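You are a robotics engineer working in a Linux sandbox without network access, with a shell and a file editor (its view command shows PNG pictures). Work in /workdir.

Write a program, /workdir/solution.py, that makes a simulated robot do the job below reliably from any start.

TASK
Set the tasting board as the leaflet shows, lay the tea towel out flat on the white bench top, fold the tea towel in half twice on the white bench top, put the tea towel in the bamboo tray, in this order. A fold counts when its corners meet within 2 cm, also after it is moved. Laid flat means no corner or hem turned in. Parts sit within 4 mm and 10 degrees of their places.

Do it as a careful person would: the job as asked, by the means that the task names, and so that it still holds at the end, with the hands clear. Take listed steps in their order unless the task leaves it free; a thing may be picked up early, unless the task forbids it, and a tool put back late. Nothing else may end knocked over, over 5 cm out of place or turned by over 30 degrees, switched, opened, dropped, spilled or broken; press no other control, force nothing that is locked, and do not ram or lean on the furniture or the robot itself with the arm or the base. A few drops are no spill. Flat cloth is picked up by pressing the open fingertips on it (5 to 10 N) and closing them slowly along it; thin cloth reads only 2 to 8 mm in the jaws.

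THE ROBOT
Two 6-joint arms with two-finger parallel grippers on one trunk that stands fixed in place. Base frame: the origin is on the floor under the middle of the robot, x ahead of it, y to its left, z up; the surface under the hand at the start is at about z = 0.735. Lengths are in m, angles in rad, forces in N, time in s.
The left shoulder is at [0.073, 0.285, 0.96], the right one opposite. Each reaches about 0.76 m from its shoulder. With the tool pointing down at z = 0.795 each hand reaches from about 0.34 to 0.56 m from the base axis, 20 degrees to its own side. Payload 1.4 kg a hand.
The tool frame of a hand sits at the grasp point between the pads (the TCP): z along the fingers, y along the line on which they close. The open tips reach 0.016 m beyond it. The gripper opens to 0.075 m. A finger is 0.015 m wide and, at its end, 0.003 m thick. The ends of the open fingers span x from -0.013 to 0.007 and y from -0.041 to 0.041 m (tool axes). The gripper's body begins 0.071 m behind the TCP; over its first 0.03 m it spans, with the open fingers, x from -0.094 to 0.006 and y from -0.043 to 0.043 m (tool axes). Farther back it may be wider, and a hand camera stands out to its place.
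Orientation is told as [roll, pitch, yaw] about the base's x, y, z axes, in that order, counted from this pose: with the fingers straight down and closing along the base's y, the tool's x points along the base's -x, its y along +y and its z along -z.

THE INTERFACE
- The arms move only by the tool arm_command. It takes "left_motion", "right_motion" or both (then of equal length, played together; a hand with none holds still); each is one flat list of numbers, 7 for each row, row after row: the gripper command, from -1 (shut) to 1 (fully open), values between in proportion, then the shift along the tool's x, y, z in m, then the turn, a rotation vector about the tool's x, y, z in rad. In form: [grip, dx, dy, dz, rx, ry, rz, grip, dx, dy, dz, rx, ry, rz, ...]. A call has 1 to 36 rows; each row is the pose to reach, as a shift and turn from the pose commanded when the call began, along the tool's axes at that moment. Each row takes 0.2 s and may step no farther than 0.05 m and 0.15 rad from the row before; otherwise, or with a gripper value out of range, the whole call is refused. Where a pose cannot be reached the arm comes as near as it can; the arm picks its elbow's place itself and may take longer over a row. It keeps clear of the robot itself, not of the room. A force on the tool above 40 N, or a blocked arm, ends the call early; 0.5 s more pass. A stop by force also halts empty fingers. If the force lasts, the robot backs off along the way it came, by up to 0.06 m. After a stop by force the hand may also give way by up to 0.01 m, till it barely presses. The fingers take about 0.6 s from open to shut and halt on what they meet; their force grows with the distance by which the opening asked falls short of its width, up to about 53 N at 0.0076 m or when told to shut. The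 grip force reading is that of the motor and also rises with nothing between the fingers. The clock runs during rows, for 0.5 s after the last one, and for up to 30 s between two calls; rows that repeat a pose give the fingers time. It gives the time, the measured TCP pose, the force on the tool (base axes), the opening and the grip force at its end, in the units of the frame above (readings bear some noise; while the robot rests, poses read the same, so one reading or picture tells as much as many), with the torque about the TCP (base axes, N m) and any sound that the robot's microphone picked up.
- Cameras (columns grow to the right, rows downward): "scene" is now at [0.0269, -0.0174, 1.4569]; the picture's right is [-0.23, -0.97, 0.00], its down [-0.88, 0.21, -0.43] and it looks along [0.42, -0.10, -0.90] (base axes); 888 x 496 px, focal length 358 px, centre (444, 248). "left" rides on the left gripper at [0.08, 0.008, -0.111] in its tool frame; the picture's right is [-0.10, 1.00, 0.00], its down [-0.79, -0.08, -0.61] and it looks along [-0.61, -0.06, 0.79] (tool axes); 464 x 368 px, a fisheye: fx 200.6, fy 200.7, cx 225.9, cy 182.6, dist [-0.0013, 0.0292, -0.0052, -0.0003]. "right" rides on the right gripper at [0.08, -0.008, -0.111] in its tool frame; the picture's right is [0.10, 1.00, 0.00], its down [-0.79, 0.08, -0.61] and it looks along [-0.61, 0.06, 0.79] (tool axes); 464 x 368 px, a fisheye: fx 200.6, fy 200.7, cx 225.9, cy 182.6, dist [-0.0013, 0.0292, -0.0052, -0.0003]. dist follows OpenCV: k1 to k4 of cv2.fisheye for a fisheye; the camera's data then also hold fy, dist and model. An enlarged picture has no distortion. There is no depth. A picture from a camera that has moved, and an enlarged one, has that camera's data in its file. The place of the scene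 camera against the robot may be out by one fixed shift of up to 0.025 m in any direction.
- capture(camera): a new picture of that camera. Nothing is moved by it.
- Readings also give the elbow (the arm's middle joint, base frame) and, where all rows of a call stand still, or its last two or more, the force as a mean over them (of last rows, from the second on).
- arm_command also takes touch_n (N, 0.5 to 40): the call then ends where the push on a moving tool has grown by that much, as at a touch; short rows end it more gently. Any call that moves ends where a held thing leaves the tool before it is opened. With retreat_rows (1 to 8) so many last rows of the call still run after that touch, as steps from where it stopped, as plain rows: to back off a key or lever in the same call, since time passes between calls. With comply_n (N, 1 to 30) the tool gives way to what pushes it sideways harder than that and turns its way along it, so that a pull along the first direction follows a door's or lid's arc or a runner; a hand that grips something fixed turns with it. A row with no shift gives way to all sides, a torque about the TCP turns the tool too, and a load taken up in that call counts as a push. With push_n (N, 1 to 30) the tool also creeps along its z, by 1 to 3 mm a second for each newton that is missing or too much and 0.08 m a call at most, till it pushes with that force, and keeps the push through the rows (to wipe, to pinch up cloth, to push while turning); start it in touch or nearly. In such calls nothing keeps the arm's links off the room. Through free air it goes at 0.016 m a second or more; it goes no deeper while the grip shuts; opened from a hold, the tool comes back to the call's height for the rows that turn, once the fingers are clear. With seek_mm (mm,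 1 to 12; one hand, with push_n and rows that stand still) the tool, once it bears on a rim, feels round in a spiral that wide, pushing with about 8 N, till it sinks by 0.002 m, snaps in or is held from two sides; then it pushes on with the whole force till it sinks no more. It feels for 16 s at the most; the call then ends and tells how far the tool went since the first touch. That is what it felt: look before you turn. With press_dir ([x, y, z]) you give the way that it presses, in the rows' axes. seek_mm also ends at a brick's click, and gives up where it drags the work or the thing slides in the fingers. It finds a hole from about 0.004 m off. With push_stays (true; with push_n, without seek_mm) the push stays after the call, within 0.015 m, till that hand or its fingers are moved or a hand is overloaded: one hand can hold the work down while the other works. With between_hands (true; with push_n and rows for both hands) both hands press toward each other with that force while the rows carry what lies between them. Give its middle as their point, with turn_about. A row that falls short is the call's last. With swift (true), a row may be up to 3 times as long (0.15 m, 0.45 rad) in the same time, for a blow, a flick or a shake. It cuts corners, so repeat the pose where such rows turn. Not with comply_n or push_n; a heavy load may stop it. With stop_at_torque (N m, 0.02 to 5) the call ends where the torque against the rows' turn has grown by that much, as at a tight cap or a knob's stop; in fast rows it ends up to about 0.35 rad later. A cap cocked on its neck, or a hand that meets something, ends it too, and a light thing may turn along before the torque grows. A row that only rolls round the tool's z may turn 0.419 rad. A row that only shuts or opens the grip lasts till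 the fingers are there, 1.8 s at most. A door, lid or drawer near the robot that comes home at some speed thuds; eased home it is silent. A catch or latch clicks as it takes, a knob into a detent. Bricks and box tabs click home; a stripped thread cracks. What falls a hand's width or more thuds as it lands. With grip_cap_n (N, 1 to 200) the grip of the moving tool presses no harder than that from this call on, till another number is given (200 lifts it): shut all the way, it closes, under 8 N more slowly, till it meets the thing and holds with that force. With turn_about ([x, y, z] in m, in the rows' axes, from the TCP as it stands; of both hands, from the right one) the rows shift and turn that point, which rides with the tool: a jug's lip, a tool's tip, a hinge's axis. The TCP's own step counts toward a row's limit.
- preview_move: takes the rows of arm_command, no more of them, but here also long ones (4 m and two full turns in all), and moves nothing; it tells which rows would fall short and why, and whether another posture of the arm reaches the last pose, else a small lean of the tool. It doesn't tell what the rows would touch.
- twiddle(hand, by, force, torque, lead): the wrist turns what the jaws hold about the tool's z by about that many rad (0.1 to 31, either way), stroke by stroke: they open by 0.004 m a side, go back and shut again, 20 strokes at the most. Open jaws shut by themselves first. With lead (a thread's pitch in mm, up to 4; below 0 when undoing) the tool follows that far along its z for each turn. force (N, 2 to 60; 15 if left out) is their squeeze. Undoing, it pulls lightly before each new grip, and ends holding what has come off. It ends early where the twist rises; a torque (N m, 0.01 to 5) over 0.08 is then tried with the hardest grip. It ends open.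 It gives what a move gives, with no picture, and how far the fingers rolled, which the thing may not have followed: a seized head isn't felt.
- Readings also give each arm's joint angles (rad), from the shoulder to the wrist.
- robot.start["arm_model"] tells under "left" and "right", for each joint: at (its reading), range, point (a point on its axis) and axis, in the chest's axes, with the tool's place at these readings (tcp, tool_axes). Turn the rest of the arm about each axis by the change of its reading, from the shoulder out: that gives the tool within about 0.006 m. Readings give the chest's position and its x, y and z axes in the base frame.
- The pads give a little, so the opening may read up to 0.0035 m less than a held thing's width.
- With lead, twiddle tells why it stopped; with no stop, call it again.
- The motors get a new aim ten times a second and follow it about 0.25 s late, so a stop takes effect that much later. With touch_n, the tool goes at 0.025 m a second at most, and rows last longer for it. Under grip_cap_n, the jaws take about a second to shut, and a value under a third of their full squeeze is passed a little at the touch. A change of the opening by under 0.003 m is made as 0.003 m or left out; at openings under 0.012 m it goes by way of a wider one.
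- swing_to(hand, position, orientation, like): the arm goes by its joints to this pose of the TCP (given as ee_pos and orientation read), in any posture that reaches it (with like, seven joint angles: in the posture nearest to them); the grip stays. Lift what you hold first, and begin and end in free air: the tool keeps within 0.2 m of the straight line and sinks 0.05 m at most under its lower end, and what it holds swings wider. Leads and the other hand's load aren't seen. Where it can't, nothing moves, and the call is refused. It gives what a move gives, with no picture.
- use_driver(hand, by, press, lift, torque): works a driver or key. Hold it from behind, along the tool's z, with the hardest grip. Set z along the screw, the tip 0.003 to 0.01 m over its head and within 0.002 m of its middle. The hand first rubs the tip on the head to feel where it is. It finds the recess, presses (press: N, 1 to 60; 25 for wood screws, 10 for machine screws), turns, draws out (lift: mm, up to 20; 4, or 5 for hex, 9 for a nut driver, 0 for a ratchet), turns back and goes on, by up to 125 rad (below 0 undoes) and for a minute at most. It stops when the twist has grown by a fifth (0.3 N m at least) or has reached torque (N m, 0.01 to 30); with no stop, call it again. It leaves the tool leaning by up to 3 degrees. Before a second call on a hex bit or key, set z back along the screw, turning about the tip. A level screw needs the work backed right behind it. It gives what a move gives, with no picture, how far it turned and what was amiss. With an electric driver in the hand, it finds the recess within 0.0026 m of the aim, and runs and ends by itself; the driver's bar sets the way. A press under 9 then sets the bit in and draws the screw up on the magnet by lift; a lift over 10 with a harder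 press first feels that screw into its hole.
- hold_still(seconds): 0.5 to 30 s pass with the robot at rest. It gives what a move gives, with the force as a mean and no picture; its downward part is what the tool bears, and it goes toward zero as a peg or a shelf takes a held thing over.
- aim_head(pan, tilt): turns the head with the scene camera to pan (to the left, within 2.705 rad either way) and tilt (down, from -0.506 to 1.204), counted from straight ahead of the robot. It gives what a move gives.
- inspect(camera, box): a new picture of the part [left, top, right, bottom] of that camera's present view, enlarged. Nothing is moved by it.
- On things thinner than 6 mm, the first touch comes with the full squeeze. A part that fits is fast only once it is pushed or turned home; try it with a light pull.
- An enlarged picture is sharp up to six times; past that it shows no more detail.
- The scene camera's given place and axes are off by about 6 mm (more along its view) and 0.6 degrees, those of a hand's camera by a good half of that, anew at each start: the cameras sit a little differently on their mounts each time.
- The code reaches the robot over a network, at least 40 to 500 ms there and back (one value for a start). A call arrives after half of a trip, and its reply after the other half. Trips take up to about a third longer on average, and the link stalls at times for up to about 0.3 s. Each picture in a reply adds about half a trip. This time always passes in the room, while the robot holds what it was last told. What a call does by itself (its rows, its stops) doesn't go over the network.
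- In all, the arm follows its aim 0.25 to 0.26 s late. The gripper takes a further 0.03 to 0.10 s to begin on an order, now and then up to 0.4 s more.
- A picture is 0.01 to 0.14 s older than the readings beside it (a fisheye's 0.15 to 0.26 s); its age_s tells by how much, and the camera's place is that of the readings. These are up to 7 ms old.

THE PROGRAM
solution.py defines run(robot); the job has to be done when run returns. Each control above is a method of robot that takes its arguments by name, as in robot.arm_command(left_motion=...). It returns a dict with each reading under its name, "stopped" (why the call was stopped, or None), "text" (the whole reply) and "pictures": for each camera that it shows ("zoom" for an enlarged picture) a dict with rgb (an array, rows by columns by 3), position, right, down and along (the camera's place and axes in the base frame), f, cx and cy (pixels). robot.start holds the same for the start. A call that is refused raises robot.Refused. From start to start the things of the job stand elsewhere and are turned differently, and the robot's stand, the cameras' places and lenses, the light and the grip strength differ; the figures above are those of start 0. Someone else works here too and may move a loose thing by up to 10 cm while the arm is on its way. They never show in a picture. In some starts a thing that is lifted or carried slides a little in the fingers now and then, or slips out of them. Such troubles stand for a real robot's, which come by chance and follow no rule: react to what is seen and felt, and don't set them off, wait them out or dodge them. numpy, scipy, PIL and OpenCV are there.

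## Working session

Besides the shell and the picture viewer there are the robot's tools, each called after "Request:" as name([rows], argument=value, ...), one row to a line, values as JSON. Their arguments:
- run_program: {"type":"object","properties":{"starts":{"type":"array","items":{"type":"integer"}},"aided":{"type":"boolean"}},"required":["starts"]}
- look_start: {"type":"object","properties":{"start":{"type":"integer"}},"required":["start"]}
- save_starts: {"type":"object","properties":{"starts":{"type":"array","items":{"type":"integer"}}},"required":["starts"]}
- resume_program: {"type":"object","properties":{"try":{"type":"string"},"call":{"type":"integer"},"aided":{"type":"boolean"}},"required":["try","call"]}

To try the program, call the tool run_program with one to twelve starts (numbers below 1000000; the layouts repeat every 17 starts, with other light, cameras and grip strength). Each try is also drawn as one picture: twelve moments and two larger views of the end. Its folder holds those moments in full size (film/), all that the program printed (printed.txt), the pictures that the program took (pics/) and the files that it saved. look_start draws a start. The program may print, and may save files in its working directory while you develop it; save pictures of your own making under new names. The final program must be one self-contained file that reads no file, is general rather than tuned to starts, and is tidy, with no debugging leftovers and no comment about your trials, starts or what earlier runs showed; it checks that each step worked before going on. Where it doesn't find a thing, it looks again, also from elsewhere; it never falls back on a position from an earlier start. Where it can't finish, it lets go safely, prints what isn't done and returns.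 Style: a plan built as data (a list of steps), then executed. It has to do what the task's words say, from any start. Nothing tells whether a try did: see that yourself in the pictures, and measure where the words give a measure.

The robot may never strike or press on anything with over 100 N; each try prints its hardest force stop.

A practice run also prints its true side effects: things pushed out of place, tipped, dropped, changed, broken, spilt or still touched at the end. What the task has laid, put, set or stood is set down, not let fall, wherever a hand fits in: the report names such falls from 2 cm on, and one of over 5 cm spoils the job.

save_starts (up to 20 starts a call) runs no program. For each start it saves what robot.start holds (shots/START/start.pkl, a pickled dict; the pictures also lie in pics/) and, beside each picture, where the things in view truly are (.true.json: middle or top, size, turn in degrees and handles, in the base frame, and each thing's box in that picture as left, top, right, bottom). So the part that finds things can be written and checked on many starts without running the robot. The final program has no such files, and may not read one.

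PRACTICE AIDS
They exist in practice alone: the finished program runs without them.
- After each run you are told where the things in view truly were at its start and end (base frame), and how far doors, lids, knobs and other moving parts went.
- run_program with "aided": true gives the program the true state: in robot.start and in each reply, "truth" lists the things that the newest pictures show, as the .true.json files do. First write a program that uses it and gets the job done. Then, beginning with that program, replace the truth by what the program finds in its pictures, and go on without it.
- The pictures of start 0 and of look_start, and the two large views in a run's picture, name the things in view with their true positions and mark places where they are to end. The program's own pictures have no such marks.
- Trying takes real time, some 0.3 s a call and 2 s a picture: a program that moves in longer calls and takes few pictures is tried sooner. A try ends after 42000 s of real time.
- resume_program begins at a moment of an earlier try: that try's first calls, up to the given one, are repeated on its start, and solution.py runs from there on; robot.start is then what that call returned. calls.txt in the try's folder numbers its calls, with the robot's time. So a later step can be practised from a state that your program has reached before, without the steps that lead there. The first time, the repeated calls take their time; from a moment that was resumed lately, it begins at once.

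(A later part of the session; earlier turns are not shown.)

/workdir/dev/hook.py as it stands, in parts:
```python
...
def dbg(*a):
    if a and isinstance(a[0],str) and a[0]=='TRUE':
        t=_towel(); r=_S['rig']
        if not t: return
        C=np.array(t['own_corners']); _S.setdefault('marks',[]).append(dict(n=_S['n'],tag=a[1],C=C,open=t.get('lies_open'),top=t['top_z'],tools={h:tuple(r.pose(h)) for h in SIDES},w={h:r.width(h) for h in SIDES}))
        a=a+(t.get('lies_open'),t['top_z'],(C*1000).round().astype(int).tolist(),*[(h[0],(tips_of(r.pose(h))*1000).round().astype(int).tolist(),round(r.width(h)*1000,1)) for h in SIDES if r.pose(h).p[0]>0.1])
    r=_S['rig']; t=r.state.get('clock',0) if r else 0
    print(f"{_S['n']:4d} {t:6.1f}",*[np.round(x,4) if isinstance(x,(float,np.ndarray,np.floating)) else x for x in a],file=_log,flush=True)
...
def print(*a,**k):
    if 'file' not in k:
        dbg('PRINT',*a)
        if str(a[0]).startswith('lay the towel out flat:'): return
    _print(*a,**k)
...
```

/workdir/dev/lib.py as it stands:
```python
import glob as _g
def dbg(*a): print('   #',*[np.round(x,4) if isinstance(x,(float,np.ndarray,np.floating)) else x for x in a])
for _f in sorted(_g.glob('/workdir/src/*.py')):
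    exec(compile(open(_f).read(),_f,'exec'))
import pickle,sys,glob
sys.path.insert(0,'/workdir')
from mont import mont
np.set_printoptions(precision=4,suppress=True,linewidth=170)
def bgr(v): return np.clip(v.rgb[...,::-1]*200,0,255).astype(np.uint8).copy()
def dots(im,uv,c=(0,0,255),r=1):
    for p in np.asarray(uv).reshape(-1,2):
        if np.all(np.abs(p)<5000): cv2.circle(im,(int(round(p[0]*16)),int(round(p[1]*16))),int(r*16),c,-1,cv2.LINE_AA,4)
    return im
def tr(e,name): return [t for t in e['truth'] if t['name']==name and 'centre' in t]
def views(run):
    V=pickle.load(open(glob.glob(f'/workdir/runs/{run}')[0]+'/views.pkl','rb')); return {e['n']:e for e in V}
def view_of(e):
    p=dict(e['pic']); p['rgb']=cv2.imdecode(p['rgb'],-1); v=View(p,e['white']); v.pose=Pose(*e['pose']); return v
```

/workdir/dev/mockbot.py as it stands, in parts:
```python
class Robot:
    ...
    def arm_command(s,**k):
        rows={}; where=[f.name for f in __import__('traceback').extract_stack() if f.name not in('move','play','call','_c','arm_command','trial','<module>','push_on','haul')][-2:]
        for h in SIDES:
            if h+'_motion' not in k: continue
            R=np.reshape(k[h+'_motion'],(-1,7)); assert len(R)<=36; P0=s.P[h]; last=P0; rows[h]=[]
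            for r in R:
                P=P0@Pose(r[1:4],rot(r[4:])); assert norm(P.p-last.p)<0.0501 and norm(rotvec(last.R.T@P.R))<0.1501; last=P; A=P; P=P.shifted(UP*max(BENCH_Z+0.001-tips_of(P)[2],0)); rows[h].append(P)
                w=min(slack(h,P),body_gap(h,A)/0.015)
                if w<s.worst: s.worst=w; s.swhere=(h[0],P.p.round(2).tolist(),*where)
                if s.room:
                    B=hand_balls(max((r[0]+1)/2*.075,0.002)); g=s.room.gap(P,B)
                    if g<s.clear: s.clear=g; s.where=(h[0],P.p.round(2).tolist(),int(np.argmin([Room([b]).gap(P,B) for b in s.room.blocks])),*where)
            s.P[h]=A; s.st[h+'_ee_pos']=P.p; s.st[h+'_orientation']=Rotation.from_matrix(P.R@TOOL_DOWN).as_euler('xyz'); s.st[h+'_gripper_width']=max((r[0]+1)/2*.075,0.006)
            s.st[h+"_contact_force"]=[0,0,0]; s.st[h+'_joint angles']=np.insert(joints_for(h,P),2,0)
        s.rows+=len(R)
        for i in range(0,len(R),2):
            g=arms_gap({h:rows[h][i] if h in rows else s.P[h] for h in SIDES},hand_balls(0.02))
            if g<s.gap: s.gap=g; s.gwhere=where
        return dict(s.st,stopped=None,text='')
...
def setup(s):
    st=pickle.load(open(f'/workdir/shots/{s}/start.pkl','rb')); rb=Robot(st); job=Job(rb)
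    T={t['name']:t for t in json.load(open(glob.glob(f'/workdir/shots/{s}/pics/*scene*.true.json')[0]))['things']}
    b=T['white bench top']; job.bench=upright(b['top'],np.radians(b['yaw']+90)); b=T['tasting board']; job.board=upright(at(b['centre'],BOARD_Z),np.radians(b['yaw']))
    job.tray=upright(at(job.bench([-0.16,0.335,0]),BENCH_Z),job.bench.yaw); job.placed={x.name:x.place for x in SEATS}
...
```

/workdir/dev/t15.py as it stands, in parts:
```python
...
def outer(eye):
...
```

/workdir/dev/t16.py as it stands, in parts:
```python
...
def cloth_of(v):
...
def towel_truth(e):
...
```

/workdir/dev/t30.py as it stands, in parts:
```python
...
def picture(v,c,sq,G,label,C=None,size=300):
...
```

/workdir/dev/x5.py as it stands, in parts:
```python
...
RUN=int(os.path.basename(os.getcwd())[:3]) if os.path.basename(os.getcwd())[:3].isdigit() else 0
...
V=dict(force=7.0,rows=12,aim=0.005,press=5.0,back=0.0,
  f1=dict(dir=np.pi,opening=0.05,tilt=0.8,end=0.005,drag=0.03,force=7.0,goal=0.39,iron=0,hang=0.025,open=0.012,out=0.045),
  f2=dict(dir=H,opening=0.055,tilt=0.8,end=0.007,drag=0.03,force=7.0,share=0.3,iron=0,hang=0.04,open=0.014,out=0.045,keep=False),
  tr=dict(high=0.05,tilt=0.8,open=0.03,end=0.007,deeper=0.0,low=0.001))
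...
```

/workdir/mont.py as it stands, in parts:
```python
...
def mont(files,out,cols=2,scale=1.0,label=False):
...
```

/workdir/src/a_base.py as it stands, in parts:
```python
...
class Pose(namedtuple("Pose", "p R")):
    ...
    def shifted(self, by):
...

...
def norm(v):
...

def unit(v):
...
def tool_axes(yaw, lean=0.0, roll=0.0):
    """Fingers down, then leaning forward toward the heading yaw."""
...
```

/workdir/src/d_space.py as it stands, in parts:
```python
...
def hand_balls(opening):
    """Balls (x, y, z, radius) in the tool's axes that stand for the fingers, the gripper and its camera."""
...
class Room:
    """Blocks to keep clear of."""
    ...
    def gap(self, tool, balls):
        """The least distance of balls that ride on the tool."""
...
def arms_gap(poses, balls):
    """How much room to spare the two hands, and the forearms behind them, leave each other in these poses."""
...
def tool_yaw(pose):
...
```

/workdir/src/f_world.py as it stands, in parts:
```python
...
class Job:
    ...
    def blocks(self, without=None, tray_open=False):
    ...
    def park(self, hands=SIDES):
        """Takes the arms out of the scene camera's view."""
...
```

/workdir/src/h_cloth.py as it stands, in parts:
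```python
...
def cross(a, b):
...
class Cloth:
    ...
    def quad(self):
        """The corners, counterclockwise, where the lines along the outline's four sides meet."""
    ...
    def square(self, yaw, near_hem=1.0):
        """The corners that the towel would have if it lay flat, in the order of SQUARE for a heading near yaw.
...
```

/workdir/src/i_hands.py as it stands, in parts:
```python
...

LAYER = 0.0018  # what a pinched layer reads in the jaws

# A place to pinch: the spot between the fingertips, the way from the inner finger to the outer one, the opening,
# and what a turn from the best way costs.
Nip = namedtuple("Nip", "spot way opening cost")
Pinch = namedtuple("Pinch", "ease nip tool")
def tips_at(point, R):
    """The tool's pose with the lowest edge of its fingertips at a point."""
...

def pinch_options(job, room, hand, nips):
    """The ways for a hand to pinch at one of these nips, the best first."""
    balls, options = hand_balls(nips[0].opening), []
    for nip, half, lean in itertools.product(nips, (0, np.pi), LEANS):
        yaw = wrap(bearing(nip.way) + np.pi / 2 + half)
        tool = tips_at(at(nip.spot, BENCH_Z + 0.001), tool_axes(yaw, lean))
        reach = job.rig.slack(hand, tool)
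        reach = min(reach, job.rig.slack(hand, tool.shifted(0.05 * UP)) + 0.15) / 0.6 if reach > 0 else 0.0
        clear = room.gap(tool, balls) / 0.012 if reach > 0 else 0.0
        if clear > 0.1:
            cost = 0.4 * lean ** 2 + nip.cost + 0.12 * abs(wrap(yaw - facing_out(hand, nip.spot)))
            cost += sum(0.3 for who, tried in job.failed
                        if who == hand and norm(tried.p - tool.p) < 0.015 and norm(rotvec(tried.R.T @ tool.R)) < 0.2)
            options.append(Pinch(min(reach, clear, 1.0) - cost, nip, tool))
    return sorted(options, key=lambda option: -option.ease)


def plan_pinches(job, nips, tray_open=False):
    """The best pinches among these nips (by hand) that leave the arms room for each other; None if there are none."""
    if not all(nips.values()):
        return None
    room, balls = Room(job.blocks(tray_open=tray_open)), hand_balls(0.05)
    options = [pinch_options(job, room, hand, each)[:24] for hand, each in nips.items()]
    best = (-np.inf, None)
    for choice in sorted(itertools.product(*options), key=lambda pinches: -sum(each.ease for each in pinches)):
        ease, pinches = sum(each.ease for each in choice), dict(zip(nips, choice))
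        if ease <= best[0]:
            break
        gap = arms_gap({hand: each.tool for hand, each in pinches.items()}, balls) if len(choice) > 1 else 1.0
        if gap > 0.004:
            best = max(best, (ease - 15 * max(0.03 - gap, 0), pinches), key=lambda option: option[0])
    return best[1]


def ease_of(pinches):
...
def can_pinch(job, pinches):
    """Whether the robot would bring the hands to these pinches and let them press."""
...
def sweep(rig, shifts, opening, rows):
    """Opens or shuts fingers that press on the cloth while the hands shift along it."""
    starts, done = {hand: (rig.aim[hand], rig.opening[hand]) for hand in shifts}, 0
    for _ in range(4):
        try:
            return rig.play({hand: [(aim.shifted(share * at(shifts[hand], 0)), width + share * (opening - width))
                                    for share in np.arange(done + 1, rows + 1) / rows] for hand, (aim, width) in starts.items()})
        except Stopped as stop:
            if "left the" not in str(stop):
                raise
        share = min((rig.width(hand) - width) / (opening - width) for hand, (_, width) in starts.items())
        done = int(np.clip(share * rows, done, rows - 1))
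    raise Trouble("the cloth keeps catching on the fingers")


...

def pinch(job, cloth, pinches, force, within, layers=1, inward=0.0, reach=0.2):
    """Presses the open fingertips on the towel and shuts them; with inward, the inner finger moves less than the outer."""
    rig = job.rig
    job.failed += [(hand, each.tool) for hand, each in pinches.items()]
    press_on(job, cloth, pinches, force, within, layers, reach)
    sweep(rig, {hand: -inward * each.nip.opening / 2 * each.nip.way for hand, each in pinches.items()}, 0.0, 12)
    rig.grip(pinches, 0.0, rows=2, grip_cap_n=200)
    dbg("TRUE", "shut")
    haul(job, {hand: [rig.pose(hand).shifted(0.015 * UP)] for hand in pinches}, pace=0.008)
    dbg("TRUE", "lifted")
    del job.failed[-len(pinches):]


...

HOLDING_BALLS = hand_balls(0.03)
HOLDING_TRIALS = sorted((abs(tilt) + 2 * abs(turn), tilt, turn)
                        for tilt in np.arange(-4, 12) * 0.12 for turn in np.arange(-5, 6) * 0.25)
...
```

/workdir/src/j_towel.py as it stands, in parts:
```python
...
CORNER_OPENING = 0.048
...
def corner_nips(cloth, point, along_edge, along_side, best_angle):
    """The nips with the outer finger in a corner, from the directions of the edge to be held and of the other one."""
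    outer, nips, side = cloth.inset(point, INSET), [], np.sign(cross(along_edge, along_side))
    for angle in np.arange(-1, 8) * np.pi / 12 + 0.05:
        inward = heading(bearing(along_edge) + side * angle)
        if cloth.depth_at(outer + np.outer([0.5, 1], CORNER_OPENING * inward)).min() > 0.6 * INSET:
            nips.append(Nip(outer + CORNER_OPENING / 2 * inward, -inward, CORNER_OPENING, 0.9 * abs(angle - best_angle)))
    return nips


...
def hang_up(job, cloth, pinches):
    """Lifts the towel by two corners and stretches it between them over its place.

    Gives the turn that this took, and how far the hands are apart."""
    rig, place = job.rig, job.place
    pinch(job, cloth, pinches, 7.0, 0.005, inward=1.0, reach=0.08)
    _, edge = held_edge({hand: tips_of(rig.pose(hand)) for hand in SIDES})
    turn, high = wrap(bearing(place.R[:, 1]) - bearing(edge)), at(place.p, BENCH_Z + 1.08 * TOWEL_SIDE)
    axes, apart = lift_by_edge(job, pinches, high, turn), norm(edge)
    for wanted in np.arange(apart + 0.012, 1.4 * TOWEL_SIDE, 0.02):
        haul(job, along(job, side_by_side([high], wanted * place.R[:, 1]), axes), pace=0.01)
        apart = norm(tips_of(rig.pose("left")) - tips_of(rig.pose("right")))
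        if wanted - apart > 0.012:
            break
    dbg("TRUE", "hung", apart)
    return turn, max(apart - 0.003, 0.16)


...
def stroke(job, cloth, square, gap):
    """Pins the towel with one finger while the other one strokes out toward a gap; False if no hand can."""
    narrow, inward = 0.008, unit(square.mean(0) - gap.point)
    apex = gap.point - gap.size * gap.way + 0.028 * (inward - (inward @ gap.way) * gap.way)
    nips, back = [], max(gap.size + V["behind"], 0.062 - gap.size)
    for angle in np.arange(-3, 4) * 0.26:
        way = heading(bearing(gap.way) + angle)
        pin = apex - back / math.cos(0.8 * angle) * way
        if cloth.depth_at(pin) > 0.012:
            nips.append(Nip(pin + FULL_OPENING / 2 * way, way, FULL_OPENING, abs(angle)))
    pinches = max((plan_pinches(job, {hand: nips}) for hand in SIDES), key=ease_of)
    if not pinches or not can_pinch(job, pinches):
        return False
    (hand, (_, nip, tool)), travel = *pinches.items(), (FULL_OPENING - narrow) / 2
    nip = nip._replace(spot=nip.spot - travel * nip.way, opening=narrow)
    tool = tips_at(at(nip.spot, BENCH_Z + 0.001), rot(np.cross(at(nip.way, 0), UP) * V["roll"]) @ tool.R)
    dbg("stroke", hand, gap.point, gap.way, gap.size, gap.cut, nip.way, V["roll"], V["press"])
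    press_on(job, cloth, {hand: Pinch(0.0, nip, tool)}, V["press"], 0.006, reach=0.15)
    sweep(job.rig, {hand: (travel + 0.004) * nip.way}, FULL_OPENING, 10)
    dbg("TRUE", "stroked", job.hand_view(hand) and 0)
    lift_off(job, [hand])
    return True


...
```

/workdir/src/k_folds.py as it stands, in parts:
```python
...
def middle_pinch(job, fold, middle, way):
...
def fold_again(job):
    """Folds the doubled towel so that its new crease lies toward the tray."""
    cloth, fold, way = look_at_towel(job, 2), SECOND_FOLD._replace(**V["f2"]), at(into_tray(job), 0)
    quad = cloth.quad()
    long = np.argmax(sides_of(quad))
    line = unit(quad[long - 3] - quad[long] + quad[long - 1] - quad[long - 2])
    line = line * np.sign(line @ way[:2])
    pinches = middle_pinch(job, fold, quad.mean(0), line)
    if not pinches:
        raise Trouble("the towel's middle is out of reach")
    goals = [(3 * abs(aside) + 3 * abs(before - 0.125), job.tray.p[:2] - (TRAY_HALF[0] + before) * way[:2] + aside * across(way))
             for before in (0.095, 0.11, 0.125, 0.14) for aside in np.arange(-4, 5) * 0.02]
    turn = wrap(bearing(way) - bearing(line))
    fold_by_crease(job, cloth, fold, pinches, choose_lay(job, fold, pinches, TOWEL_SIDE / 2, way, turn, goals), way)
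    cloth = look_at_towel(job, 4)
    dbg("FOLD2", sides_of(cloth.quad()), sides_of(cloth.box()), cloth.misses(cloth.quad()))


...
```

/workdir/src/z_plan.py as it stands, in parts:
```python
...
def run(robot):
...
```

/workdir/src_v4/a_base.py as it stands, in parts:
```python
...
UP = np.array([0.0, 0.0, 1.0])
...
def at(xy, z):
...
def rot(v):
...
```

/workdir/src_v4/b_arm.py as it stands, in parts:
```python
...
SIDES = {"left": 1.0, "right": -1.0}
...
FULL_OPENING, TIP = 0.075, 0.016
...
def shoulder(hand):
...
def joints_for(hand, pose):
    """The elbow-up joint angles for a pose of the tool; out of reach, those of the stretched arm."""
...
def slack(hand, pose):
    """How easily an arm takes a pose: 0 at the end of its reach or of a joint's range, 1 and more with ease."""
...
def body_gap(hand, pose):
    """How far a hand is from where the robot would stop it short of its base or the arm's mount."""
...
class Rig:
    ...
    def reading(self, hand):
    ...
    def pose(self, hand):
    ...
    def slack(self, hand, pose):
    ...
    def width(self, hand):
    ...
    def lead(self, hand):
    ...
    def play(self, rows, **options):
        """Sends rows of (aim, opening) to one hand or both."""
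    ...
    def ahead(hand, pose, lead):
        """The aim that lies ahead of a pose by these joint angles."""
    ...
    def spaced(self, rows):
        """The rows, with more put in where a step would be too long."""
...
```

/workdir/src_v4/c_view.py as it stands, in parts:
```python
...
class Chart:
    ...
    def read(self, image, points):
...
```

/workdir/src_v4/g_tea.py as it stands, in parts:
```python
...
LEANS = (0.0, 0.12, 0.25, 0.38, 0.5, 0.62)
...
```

```bash
cd /workdir; python3 - <<'E'
p='src/i_hands.py'; s=open(p).read()
s=s.replace('''# A place to pinch: the spot between the fingertips, the way from the inner finger to the outer one, the opening,
# and what a turn from the best way costs.
Nip = namedtuple("Nip", "spot way opening cost")''','''# A place to pinch: the spot between the open fingertips, the way from the inner finger to the outer one, the opening,
# what a turn from the best way costs, and how much farther inward the hand stands when it is shut.
Nip = namedtuple("Nip", "spot way opening cost slide", defaults=(0.0, 0.0))''')
s=s.replace('''def pinch_options(''','''def when_shut(nip, tool):
    return tool.shifted(at(-nip.slide * nip.way, 0))


def pinch_options(''')
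s=s.replace('''        reach = job.rig.slack(hand, tool)
''','''        reach = min(job.rig.slack(hand, tool), job.rig.slack(hand, when_shut(nip, tool)) if nip.slide else np.inf)
''')
s=s.replace('''        gap = arms_gap({hand: each.tool for hand, each in pinches.items()}, balls) if len(choice) > 1 else 1.0
''','''        gap = 1.0 if len(choice) == 1 else min(
            arms_gap({hand: each.tool for hand, each in pinches.items()}, balls),
            arms_gap({hand: when_shut(each.nip, each.tool) for hand, each in pinches.items()}, HOLDING_BALLS))
''')
s=s.replace('''HOLDING_BALLS = hand_balls(0.03)
''','')
s=s.replace('''LAYER = 0.0018  # what a pinched layer reads in the jaws
''','''LAYER = 0.0018  # what a pinched layer reads in the jaws
HOLDING_BALLS = hand_balls(0.02)
''')
s=s.replace('''    starts, done = {hand: (rig.aim[hand], rig.opening[hand]) for hand in shifts}, 0
''','''    starts, done = {hand: (rig.reading(hand), rig.lead(hand), rig.opening[hand]) for hand in shifts}, 0
''')
s=s.replace('''            return rig.play({hand: [(aim.shifted(share * at(shifts[hand], 0)), width + share * (opening - width))
                                    for share in np.arange(done + 1, rows + 1) / rows] for hand, (aim, width) in starts.items()})''','''            return rig.play(rig.spaced({
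                hand: [(rig.ahead(hand, pose.shifted(share * at(shifts[hand], 0)), lead), width + share * (opening - width))
                       for share in np.arange(done + 1, rows + 1) / rows] for hand, (pose, lead, width) in starts.items()}))''')
s=s.replace('''        share = min((rig.width(hand) - width) / (opening - width) for hand, (_, width) in starts.items())
''','''        share = min((rig.width(hand) - width) / (opening - width or 1.0) for hand, (_, _, width) in starts.items())
''')
s=s.replace('''def pinch(job, cloth, pinches, force, within, layers=1, inward=0.0, reach=0.2):
    """Presses the open fingertips on the towel and shuts them; with inward, the inner finger moves less than the outer."""''','''def pinch(job, cloth, pinches, force, within, layers=1, reach=0.2):
    """Presses the open fingertips on the towel, shuts them along it and lifts them a little."""''')
s=s.replace("{hand: -inward * each.nip.opening / 2 * each.nip.way for","{hand: -each.nip.slide * each.nip.way for")
open(p,'w').write(s)
p='src/j_towel.py'; s=open(p).read()
s=s.replace("7.0, 0.005, inward=1.0, reach=0.08)","7.0, 0.005, reach=0.08)")
s=s.replace("-inward, CORNER_OPENING, 0.9 * abs(angle - best_angle)))","-inward, CORNER_OPENING, 0.9 * abs(angle - best_angle),\n                            CORNER_OPENING / 2))")
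s=s.replace('''    narrow, inward = 0.008, unit(square.mean(0) - gap.point)
''','''    narrow, inward = 0.008, unit(square.mean(0) - gap.point)
''')
s=s.replace("nips.append(Nip(pin + FULL_OPENING / 2 * way, way, FULL_OPENING, abs(angle)))","nips.append(Nip(pin + FULL_OPENING / 2 * way, way, FULL_OPENING, abs(angle), (FULL_OPENING - narrow) / 2))")
s=s.replace('''    (hand, (_, nip, tool)), travel = *pinches.items(), (FULL_OPENING - narrow) / 2
    nip = nip._replace(spot=nip.spot - travel * nip.way, opening=narrow)
''','''    (hand, (_, nip, tool)), = pinches.items()
    nip = nip._replace(spot=nip.spot - nip.slide * nip.way, opening=narrow)
''')
s=s.replace("(travel + 0.004) * nip.way","(nip.slide + 0.004) * nip.way")
open(p,'w').write(s)
p='dev/mockbot.py'; s=open(p).read()
s+='''_hang=lib.hang_up
def _h(job,c,p):
    t,a=_hang(job,c,p); return t,0.25
lib.hang_up=_h
'''
s=s.replace("            s.P[h]=A; s.st","            s.P[h]=A; s.st")
open(p,'w').write(s)
E
cd dev; (python3 mock.py 0 1 2 3 4 5 6 7 8 > /tmp/m1 2>&1 &  python3 mock.py 9 10 11 12 13 14 15 16 > /tmp/m2 2>&1; wait); cat /tmp/m1 /tmp/m2
```

```text
0 [ 0.41 -0.09] heap[no two corners of the towel are in reach] over ears hem[slack -0.13 (l, [0.35, -0.23, 0.77], press_on, settle) ] f1 [ 0.43 -0.06] 0.00 0.00 f2 [ 0.36 -0.01] 0.00 tray 
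1 [ 0.41 -0.06] heap[no two corners of the towel are in reach] over[clear -10 (r, [0.57, -0.17, 0.79], 4, press_on, settle) ] ears hem[slack -0.11 (l, [0.35, -0.2, 0.76], press_on, settle) ] f1 [ 0.4  -0.07] 0.00 0.00 f2[slack -0.13 (l, [0.44, -0.07, 0.76], fold_by_crease, pinch) ] [ 0.36 -0.01] 0.00 tray 
2 [ 0.45 -0.  ] heap over ears hem f1 [0.42 0.03] 0.00 0.00 f2 [0.46 0.09] 0.00 tray 
3 [0.44 0.06] heap over ears hem f1 [0.43 0.09] 0.00 0.00 f2 [0.38 0.13] 1.50 tray 
4 [0.43 0.01] heap over ears hem f1 [0.42 0.02] 0.00 0.00 f2 [0.41 0.09] 0.00 tray 
5 [0.4 0.1] heap[gap -1 [pinch, grip] ] over ears hem[slack -0.13 (r, [0.34, 0.24, 0.76], press_on, settle) ] f1 [0.4  0.13] 0.00 0.00 f2 [0.36 0.19] 0.00 tray 
6 [ 0.45 -0.02] heap over[slack -0.11 (r, [0.58, -0.11, 0.76], hang_up, pinch) ] ears hem f1 [ 0.44 -0.03] 0.00 0.00 f2[the towels middle is out of reach] 
7 [ 0.44 -0.06] heap over ears hem[slack -0.13 (l, [0.39, -0.21, 0.77], press_on, settle) ] f1 [ 0.44 -0.04] 0.00 0.00 f2 [0.36 0.04] 0.00 tray 
8 [0.45 0.19] over[clear -9 (r, [0.55, 0.06, 0.75], 3, press_on, settle) ] ears[slack -0.13 (r, [0.54, 0.08, 0.77], press_on, settle) clear -5 (r, [0.54, 0.08, 0.76], 3, press_on, settle) yyNy] hem[slack -0.13 (r, [0.4, 0.23, 0.77], press_on, settle) ] f1 [0.42 0.19] 0.00 0.00 f2[clear -0 (l, [0.5, 0.16, 0.75], 13, press_on, settle) ] [0.28 0.32] 1.98 tray[slack -0.50 (l, [0.16, 0.44, 0.8], put_in_tray, move_held) clear -1 (l, [0.16, 0.44, 0.8], 0, put_in_tray, move_held) ] 
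9 [ 0.42 -0.05] heap over[clear -8 (r, [0.58, -0.16, 0.77], 4, press_on, settle) ] ears hem f1 [ 0.4  -0.02] 0.00 0.00 f2 [0.41 0.04] 0.00 tray 
10 [0.41 0.07] heap[clear -0 (r, [0.61, -0.06, 1.01], 4, lay_out, trail_down) gap -1 [pinch, grip] ] over ears hem[slack -0.13 (r, [0.35, 0.2, 0.77], press_on, settle) ] f1 [0.38 0.08] 0.00 0.00 f2 [0.38 0.13] 1.50 tray 
11 [0.45 0.03] heap over ears hem f1 [0.42 0.04] 0.00 0.00 f2 [0.46 0.09] 0.00 tray 
12 [ 0.41 -0.05] heap over[clear -5 (r, [0.57, -0.15, 0.79], 4, press_on, settle) ] ears hem f1 [ 0.4  -0.04] 0.00 0.00 f2 [0.36 0.04] 0.00 tray 
13 [ 0.46 -0.06] heap over ears hem f1 [ 0.43 -0.04] 0.00 0.00 f2 [0.46 0.04] 0.00 tray 
14 [ 0.43 -0.  ] heap over ears hem f1 [0.42 0.03] 0.00 0.00 f2 [0.41 0.09] 0.00 tray 
15 [0.42 0.01] heap over ears hem f1 [0.4 0. ] 0.00 0.00 f2 [0.41 0.09] 0.00 tray 
16 [ 0.43 -0.  ] heap over ears hem f1 [0.42 0.03] 0.00 0.00 f2 [0.41 0.09] 0.00 tray 
```

```bash
cd /workdir/dev; cat > t31.py <<'E'
from mock import *
lib.dbg=lambda *a:None
rb,job=setup(0); job.park(); room=Room(job.blocks(tray_open=True))
for yaw in (H,-H):
  for x in (0.30,0.335):
    t=tips_at([x,-0.215,0.736],tool_axes(yaw,0)); print(yaw,x,joints_for('right',t),slack('right',t),body_gap('right',t),room.gap(t,hand_balls(0.075)))
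print(LEANS)
for h in SIDES: print([(round(o.ease,2),o.tool.p.round(2),round(tool_yaw(o.tool),1)) for o in pinch_options(job,room,h,[Nip(np.array([0.315,-0.215]),np.array([-1.,0]),0.075,0,0.0335)])[:2]])
print('f2 pinch ease map (left), rows x, cols y')
rb,job=setup(6); job.park()
for x in (0.42,0.44,0.46,0.48,0.5): print(x,[round(ease_of(middle_pinch(job,SECOND_FOLD,np.array([x,y]),np.array([0,1.]))),2) for y in (-0.08,-0.04,0,0.04,0.08)])
rb,job=setup(3); room=Room(job.blocks(tray_open=True))
for y in (0.1,0.14,0.18):
  for x in (0.38,0.42,0.46):
    for yaw in (0,np.pi):
      R=rot(0.8*np.cross(UP,[0,1,0]))@tool_axes(yaw,0.0); p=tips_at([x,y,0.742],R); print(x,y,round(yaw),joints_for('left',p).round(2),round(slack('left',p),2),end=' | ')
    print()
E
python3 t31.py
```

```text
1.5707963267948966 0.3 [ 0.4932  0.4277  2.3514  0.3624  1.5708 -1.0776] 3.5127512040826936 0.07100000000000001 0.06399999999999996
1.5707963267948966 0.335 [ 0.4386  0.5065  2.2101  0.425   1.5708 -1.1322] 4.2195816687926175 0.10600000000000004 0.06399999999999996
-1.5707963267948966 0.3 [0.1692 0.3551 2.4774 0.3091 1.5708 1.74  ] 1.5950185063865852 0.07100000000000001 0.02566474963708129
-1.5707963267948966 0.335 [0.148  0.4417 2.3267 0.3732 1.5708 1.7188] 1.7010146520596536 0.10600000000000004 0.015798282038983147
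(0.0, 0.12, 0.25, 0.38, 0.5, 0.62)
[(0.79, array([ 0.32, -0.21,  0.75]), -1.6), (0.38, array([ 0.32, -0.21,  0.75]), -1.6)]
[(0.85, array([ 0.32, -0.22,  0.75]), 1.6), (0.84, array([ 0.32, -0.21,  0.75]), 1.6)]
f2 pinch ease map (left), rows x, cols y
0.42 [0.84, 0.9, 0.92, 0.92, 0.93]
0.44 [0.85, 0.89, 0.91, 0.93, 0.94]
0.46 [0.81, 0.86, 0.9, 0.93, 0.94]
0.48 [0.81, 0.86, 0.9, 0.93, 0.94]
0.5 [0.76, 0.82, 0.87, 0.91, 0.94]
0.38 0.1 0 [0.19 0.79 1.96 0.2  0.79 0.27] 3.77 | 0.38 0.1 3 [ 0.25  0.62  2.38 -0.11  0.8  -2.8 ] -3.69 | 
0.42 0.1 0 [0.17 0.89 1.74 0.34 0.79 0.24] 3.75 | 0.42 0.1 3 [ 0.22  0.69  2.2   0.04  0.79 -2.84] -3.89 | 
0.46 0.1 0 [0.15 1.   1.49 0.49 0.78 0.22] 3.14 | 0.46 0.1 3 [ 0.19  0.77  2.    0.17  0.79 -2.87] -4.05 | 
0.38 0.14 0 [0.08 0.79 1.95 0.32 0.77 0.11] 3.7 | 0.38 0.14 3 [ 0.11  0.62  2.37  0.05  0.78 -2.99] -4.66 | 
0.42 0.14 0 [0.07 0.89 1.73 0.45 0.77 0.1 ] 3.69 | 0.42 0.14 3 [ 0.09  0.69  2.19  0.17  0.78 -3.01] -4.75 | 
0.46 0.14 0 [0.07 1.01 1.48 0.59 0.77 0.09] 3.07 | 0.46 0.14 3 [ 0.08  0.78  1.99  0.29  0.77 -3.02] -4.83 | 
0.38 0.18 0 [-0.03  0.81  1.91  0.45  0.77 -0.04] 3.68 | 0.38 0.18 3 [-0.04  0.63  2.33  0.22  0.77  3.09] -5.13 | 
0.42 0.18 0 [-0.03  0.91  1.69  0.57  0.77 -0.04] 3.68 | 0.42 0.18 3 [-0.03  0.71  2.15  0.32  0.77  3.09] -5.17 | 
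0.46 0.18 0 [-0.02  1.03  1.44  0.7   0.77 -0.04] 2.87 | 0.46 0.18 3 [-0.03  0.79  1.95  0.43  0.77  3.1 ] -5.19 | 
```

```bash
cd /workdir; python3 - <<'E'
p='src/k_folds.py'; s=open(p).read()
s=s.replace("quad[long] + quad[long - 1] - quad[long - 2])","quad[long] + quad[long - 2] - quad[long - 1])")
open(p,'w').write(s)
p='src/j_towel.py'; s=open(p).read()
s=s.replace('''    pinches = max((plan_pinches(job, {hand: nips}) for hand in SIDES), key=ease_of)
    if not pinches or not can_pinch(job, pinches):
        return False
''','''    options = (plan_pinches(job, {hand: nips}) for hand in sorted(SIDES, key=lambda hand: norm(apex - shoulder(hand)[:2])))
    pinches = next((each for each in options if each and can_pinch(job, each)), None)
    if not pinches:
        return False
''')
open(p,'w').write(s)
E
cd dev; (python3 mock.py 0 1 3 5 6 > /tmp/m1 2>&1 &  python3 mock.py 7 10 12 13 > /tmp/m2 2>&1; wait); cat /tmp/m1 /tmp/m2
cat > variants.py <<'E'
VARIANTS={192:dict(tea=False,most=3)}
E
python3 build.py x2.py
```

```text
0 [ 0.41 -0.09] heap[no two corners of the towel are in reach] over ears hem f1 [ 0.43 -0.06] 0.00 0.00 f2 [ 0.36 -0.01] 0.00 tray 
1 [ 0.41 -0.06] heap[no two corners of the towel are in reach] over[clear -10 (r, [0.57, -0.17, 0.79], 4, press_on, settle) ] ears hem f1 [ 0.4  -0.07] 0.00 0.00 f2[slack -0.13 (l, [0.44, -0.07, 0.76], fold_by_crease, pinch) ] [ 0.36 -0.01] 0.00 tray 
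3 [0.44 0.06] heap over ears hem f1 [0.43 0.09] 0.00 0.00 f2 [0.46 0.14] 0.00 tray 
5 [0.4 0.1] heap[gap -1 [pinch, grip] ] over ears hem f1 [0.4  0.13] 0.00 0.00 f2 [0.36 0.19] 0.00 tray 
6 [ 0.45 -0.02] heap over[slack -0.11 (r, [0.58, -0.11, 0.76], hang_up, pinch) ] ears hem f1 [ 0.44 -0.03] 0.00 0.00 f2 [0.46 0.04] 0.00 tray 
7 [ 0.44 -0.06] heap over ears hem f1 [ 0.44 -0.04] 0.00 0.00 f2[slack -0.13 (l, [0.51, -0.05, 0.78], press_on, settle) ] [0.36 0.04] 0.00 tray 
10 [0.41 0.07] heap[clear -0 (r, [0.61, -0.06, 1.01], 4, lay_out, trail_down) gap -1 [pinch, grip] ] over ears hem f1 [0.38 0.08] 0.00 0.00 f2 [0.36 0.14] 0.00 tray 
12 [ 0.41 -0.05] heap over[clear -5 (r, [0.57, -0.15, 0.79], 4, press_on, settle) ] ears hem f1 [ 0.4  -0.04] 0.00 0.00 f2 [0.36 0.04] 0.00 tray 
13 [ 0.46 -0.06] heap over ears hem f1 [ 0.43 -0.04] 0.00 0.00 f2 [0.46 0.04] 0.00 tray 
2551 lines
```

Request:
resume_program(try="018_start192", call=643, aided=true)

```text
start 192: the program ran to its end; ended at 1807 s after 906 calls; force stops 0; side effects: none; picture: runs/033_start192/film.png
truly, at the start (base frame, m): tasting board middle [0.454, -0.219, 0.743], turned -92.0 degrees; clay teapot middle [0.318, -0.077, 0.759], turned 92.0 degrees; teapot lid middle [0.326, -0.301, 0.748], turned -109.0 degrees; tasting cup middle [0.21, -0.14, 0.752], turned -38.0 degrees; tasting cup middle [0.381, -0.417, 0.752], turned 83.0 degrees; tasting cup middle [0.228, -0.303, 0.752], turned -11.0 degrees; tea towel middle [0.467, 0.081, 0.751], its own corners [[0.465, 0.196, 0.736], [0.42, 0.104, 0.736], [0.512, -0.022, 0.736], [0.537, 0.136, 0.736]], 30% lying open; white bench top top [0.52, 0.09, 0.735], turned -90.0 degrees; bamboo tray top [0.36, 0.425, 0.739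], turned -90.0 degrees; bamboo tray middle [0.36, 0.425, 0.746], turned -90.0 degrees; dosing cup middle [0.37, -0.75, 0.754], turned -90.0 degrees; dosing cup middle [0.44, -0.76, 0.754], turned -90.0 degrees; dosing cup middle [0.365, -0.82, 0.754], turned -90.0 degrees
truly, at the end (base frame, m): tasting board middle [0.454, -0.219, 0.743], turned -92.0 degrees; clay teapot middle [0.489, -0.222, 0.769], turned -91.0 degrees; teapot lid middle [0.491, -0.22, 0.799], turned -101.0 degrees; tasting cup middle [0.21, -0.14, 0.752], turned -38.0 degrees; tasting cup middle [0.415, -0.217, 0.762], turned 102.0 degrees; tasting cup middle [0.228, -0.303, 0.752], turned -11.0 degrees; tea towel middle [0.362, 0.125, 0.748], its own corners [[0.426, 0.067, 0.757], [0.35, 0.074, 0.736], [0.36, 0.197, 0.736], [0.424, 0.105, 0.746]], 23% lying open; white bench top top [0.52, 0.09, 0.735], turned -90.0 degrees; bamboo tray top [0.36, 0.425, 0.739], turned -90.0 degrees; bamboo tray middle [0.36, 0.425, 0.746], turned -90.0 degrees; dosing cup middle [0.37, -0.75, 0.754], turned -90.0 degrees
spread True 0.98 [267 268 276 292 386 395]
fold_once True 0.5 [ 36  74 215 246 265 297]
fold_again True 0.23 [ 39  78  81 113 123 146]
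put the towel in the tray: the fingers didn't get round the folded towel
put the towel in the tray: the fingers didn't get round the folded towel
put_in_tray False 0.23 [ 40  79  81 113 123 147]
real 1858 clock 1807.1 calls 877
```

```bash
cd /workdir/dev; cat > brief2.sh <<'E'
#!/bin/bash
grep -h " gaps \| LAY \| FLAT \|STEP\|PRINT\|STOP\| stroke \|FOLD\|TRAY\|lay plan" ../runs/$1/dbg.txt | sed -E 's/ +/ /g; s/^ //; s/^([0-9]+) [0-9.]+ /\1 /' | cut -c1-${2:-130}
E
chmod +x brief2.sh; ./brief2.sh '033*' | grep -v " stroke " | head -70
```

```text
0 STEP look the bench over
8 STEP lay the towel out flat
32 gaps 34/28 16/8 16/18 29/21 0/0 0/0 0/0 0/0 0.975
62 gaps 34/28 15/9 17/17 26/20 0/0 0/0 0/0 0/0 0.9802
86 gaps 34/28 19/7 14/18 1/3 0/0 0/0 0/0 0/0 0.9833
110 gaps 34/27 17/6 11/15 0/3 0/0 0/0 0/0 0/0 0.9856
134 gaps 35/27 12/5 13/15 0/3 0/0 1/0 0/0 0/0 0.9792
158 gaps 35/27 11/7 12/16 0/3 0/0 0/0 0/0 0/0 0.9873
158 FLAT False
158 LAY over
201 gaps 52/12 32/23 0/1 45/11 0/0 0/0 0/0 41/0 0.8518
228 gaps 42/7 32/24 0/1 42/15 0/0 0/0 0/0 30/0 0.8816
252 gaps 39/8 33/23 0/1 31/7 0/0 0/0 0/0 27/0 0.9005
276 gaps 38/8 28/20 0/1 31/6 0/0 0/0 0/0 28/0 0.9081
300 gaps 41/8 31/22 0/1 33/7 1/0 0/0 1/0 30/0 0.8866
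324 gaps 37/8 31/22 0/2 27/2 0/0 0/0 0/0 27/0 0.9047
348 gaps 23/2 31/23 1/2 23/3 0/0 0/0 1/0 22/0 0.914
348 FLAT False
348 LAY over
388 LAY out
430 LAY out
471 LAY out
511 LAY out
551 gaps 10/3 8/7 19/7 21/17 0/0 0/0 1/0 3/0 0.9555
575 gaps 3/5 8/5 14/8 14/17 0/0 0/0 0/0 0/0 0.9991
599 gaps 4/4 9/6 7/2 15/16 0/0 0/0 0/0 0/0 1.0005
599 FLAT False
599 LAY over
639 gaps 56/19 4/5 14/15 37/15 0/0 0/0 0/0 36/0 0.8727
666 gaps 4/4 4/5 15/15 13/7 0/0 0/0 0/0 0/0 1.0051
690 gaps 4/4 3/6 14/15 12/8 0/0 0/0 0/0 0/0 1.0115
714 gaps 3/4 4/5 13/16 8/9 0/0 0/0 0/0 0/0 1.0197
714 FLAT False
714 PRINT spread True 0.98 [267 268 276 292 386 395]
714 STEP fold the towel in half
722 lay plan 0.4901 [0.393 0.133 0.74 ] [-0.995 0.1 -0. ] 0.0636
748 STOP stopped in row 10 (right hand): the held thing left the tool; the commanded pose ('l', [0.41, 0.302, 0.755], [-0.1, 0.4, 
772 FOLD1 [0.156 0.3 0.137 0.301] [0.154 0.305 0.154 0.305] [0.003 0.011 0.015 0.001]
772 PRINT fold_once True 0.5 [ 36 74 215 246 265 297]
772 STEP fold the towel in half again
780 lay plan 0.0 [0.357 0.212 0.742] [-0.003 1. 0. ] 0.0514
822 FOLD2 [0.16 0.065 0.135 0.109] [0.156 0.117 0.156 0.117] [0.003 0.01 0.007 0.002]
822 PRINT fold_again True 0.23 [ 39 78 81 113 123 146]
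822 STEP put the towel in the tray
844 PRINT put the towel in the tray: the fingers didn't get round the folded towel
872 PRINT put the towel in the tray: the fingers didn't get round the folded towel
877 PRINT put_in_tray False 0.23 [ 40 79 81 113 123 147]
```

```bash
cd /workdir/dev; cat > seq.py <<'E'
from t30 import *
# seq.py cols size RUN:n,n  or RUN (all 'gaps' looks): top-down with square
ims=[]
for a in sys.argv[3:]:
    run,*ns=a.split(':'); run=run if '*' in run else run+'*'; V=views(run); L=[l.split() for l in open(glob.glob(f'/workdir/runs/{run}')[0]+'/dbg.txt')]
    looks=[int(w[0]) for w in L if w[2:4]==['TRUE','look']]
    for k in ([min(looks,key=lambda k:abs(k-int(n))) for n in ns[0].split(',')] if ns else looks):
        t=towel_truth(V[k]); v=view_of(V[k]); c=cloth_of(v)
        ims.append(picture(v,c,None,[],f"{run.strip('*')[-3:]} {k} {t and t.get('lies_open')}",t and t['own_corners'],int(sys.argv[2])))
mont(ims,'../pics/a.png',int(sys.argv[1]),1)
E
python3 seq.py 5 310 033:32,86,158,201,228,252,276,348,388,551,575,599,639,666,714,772,822
```

```text
(no output)
```

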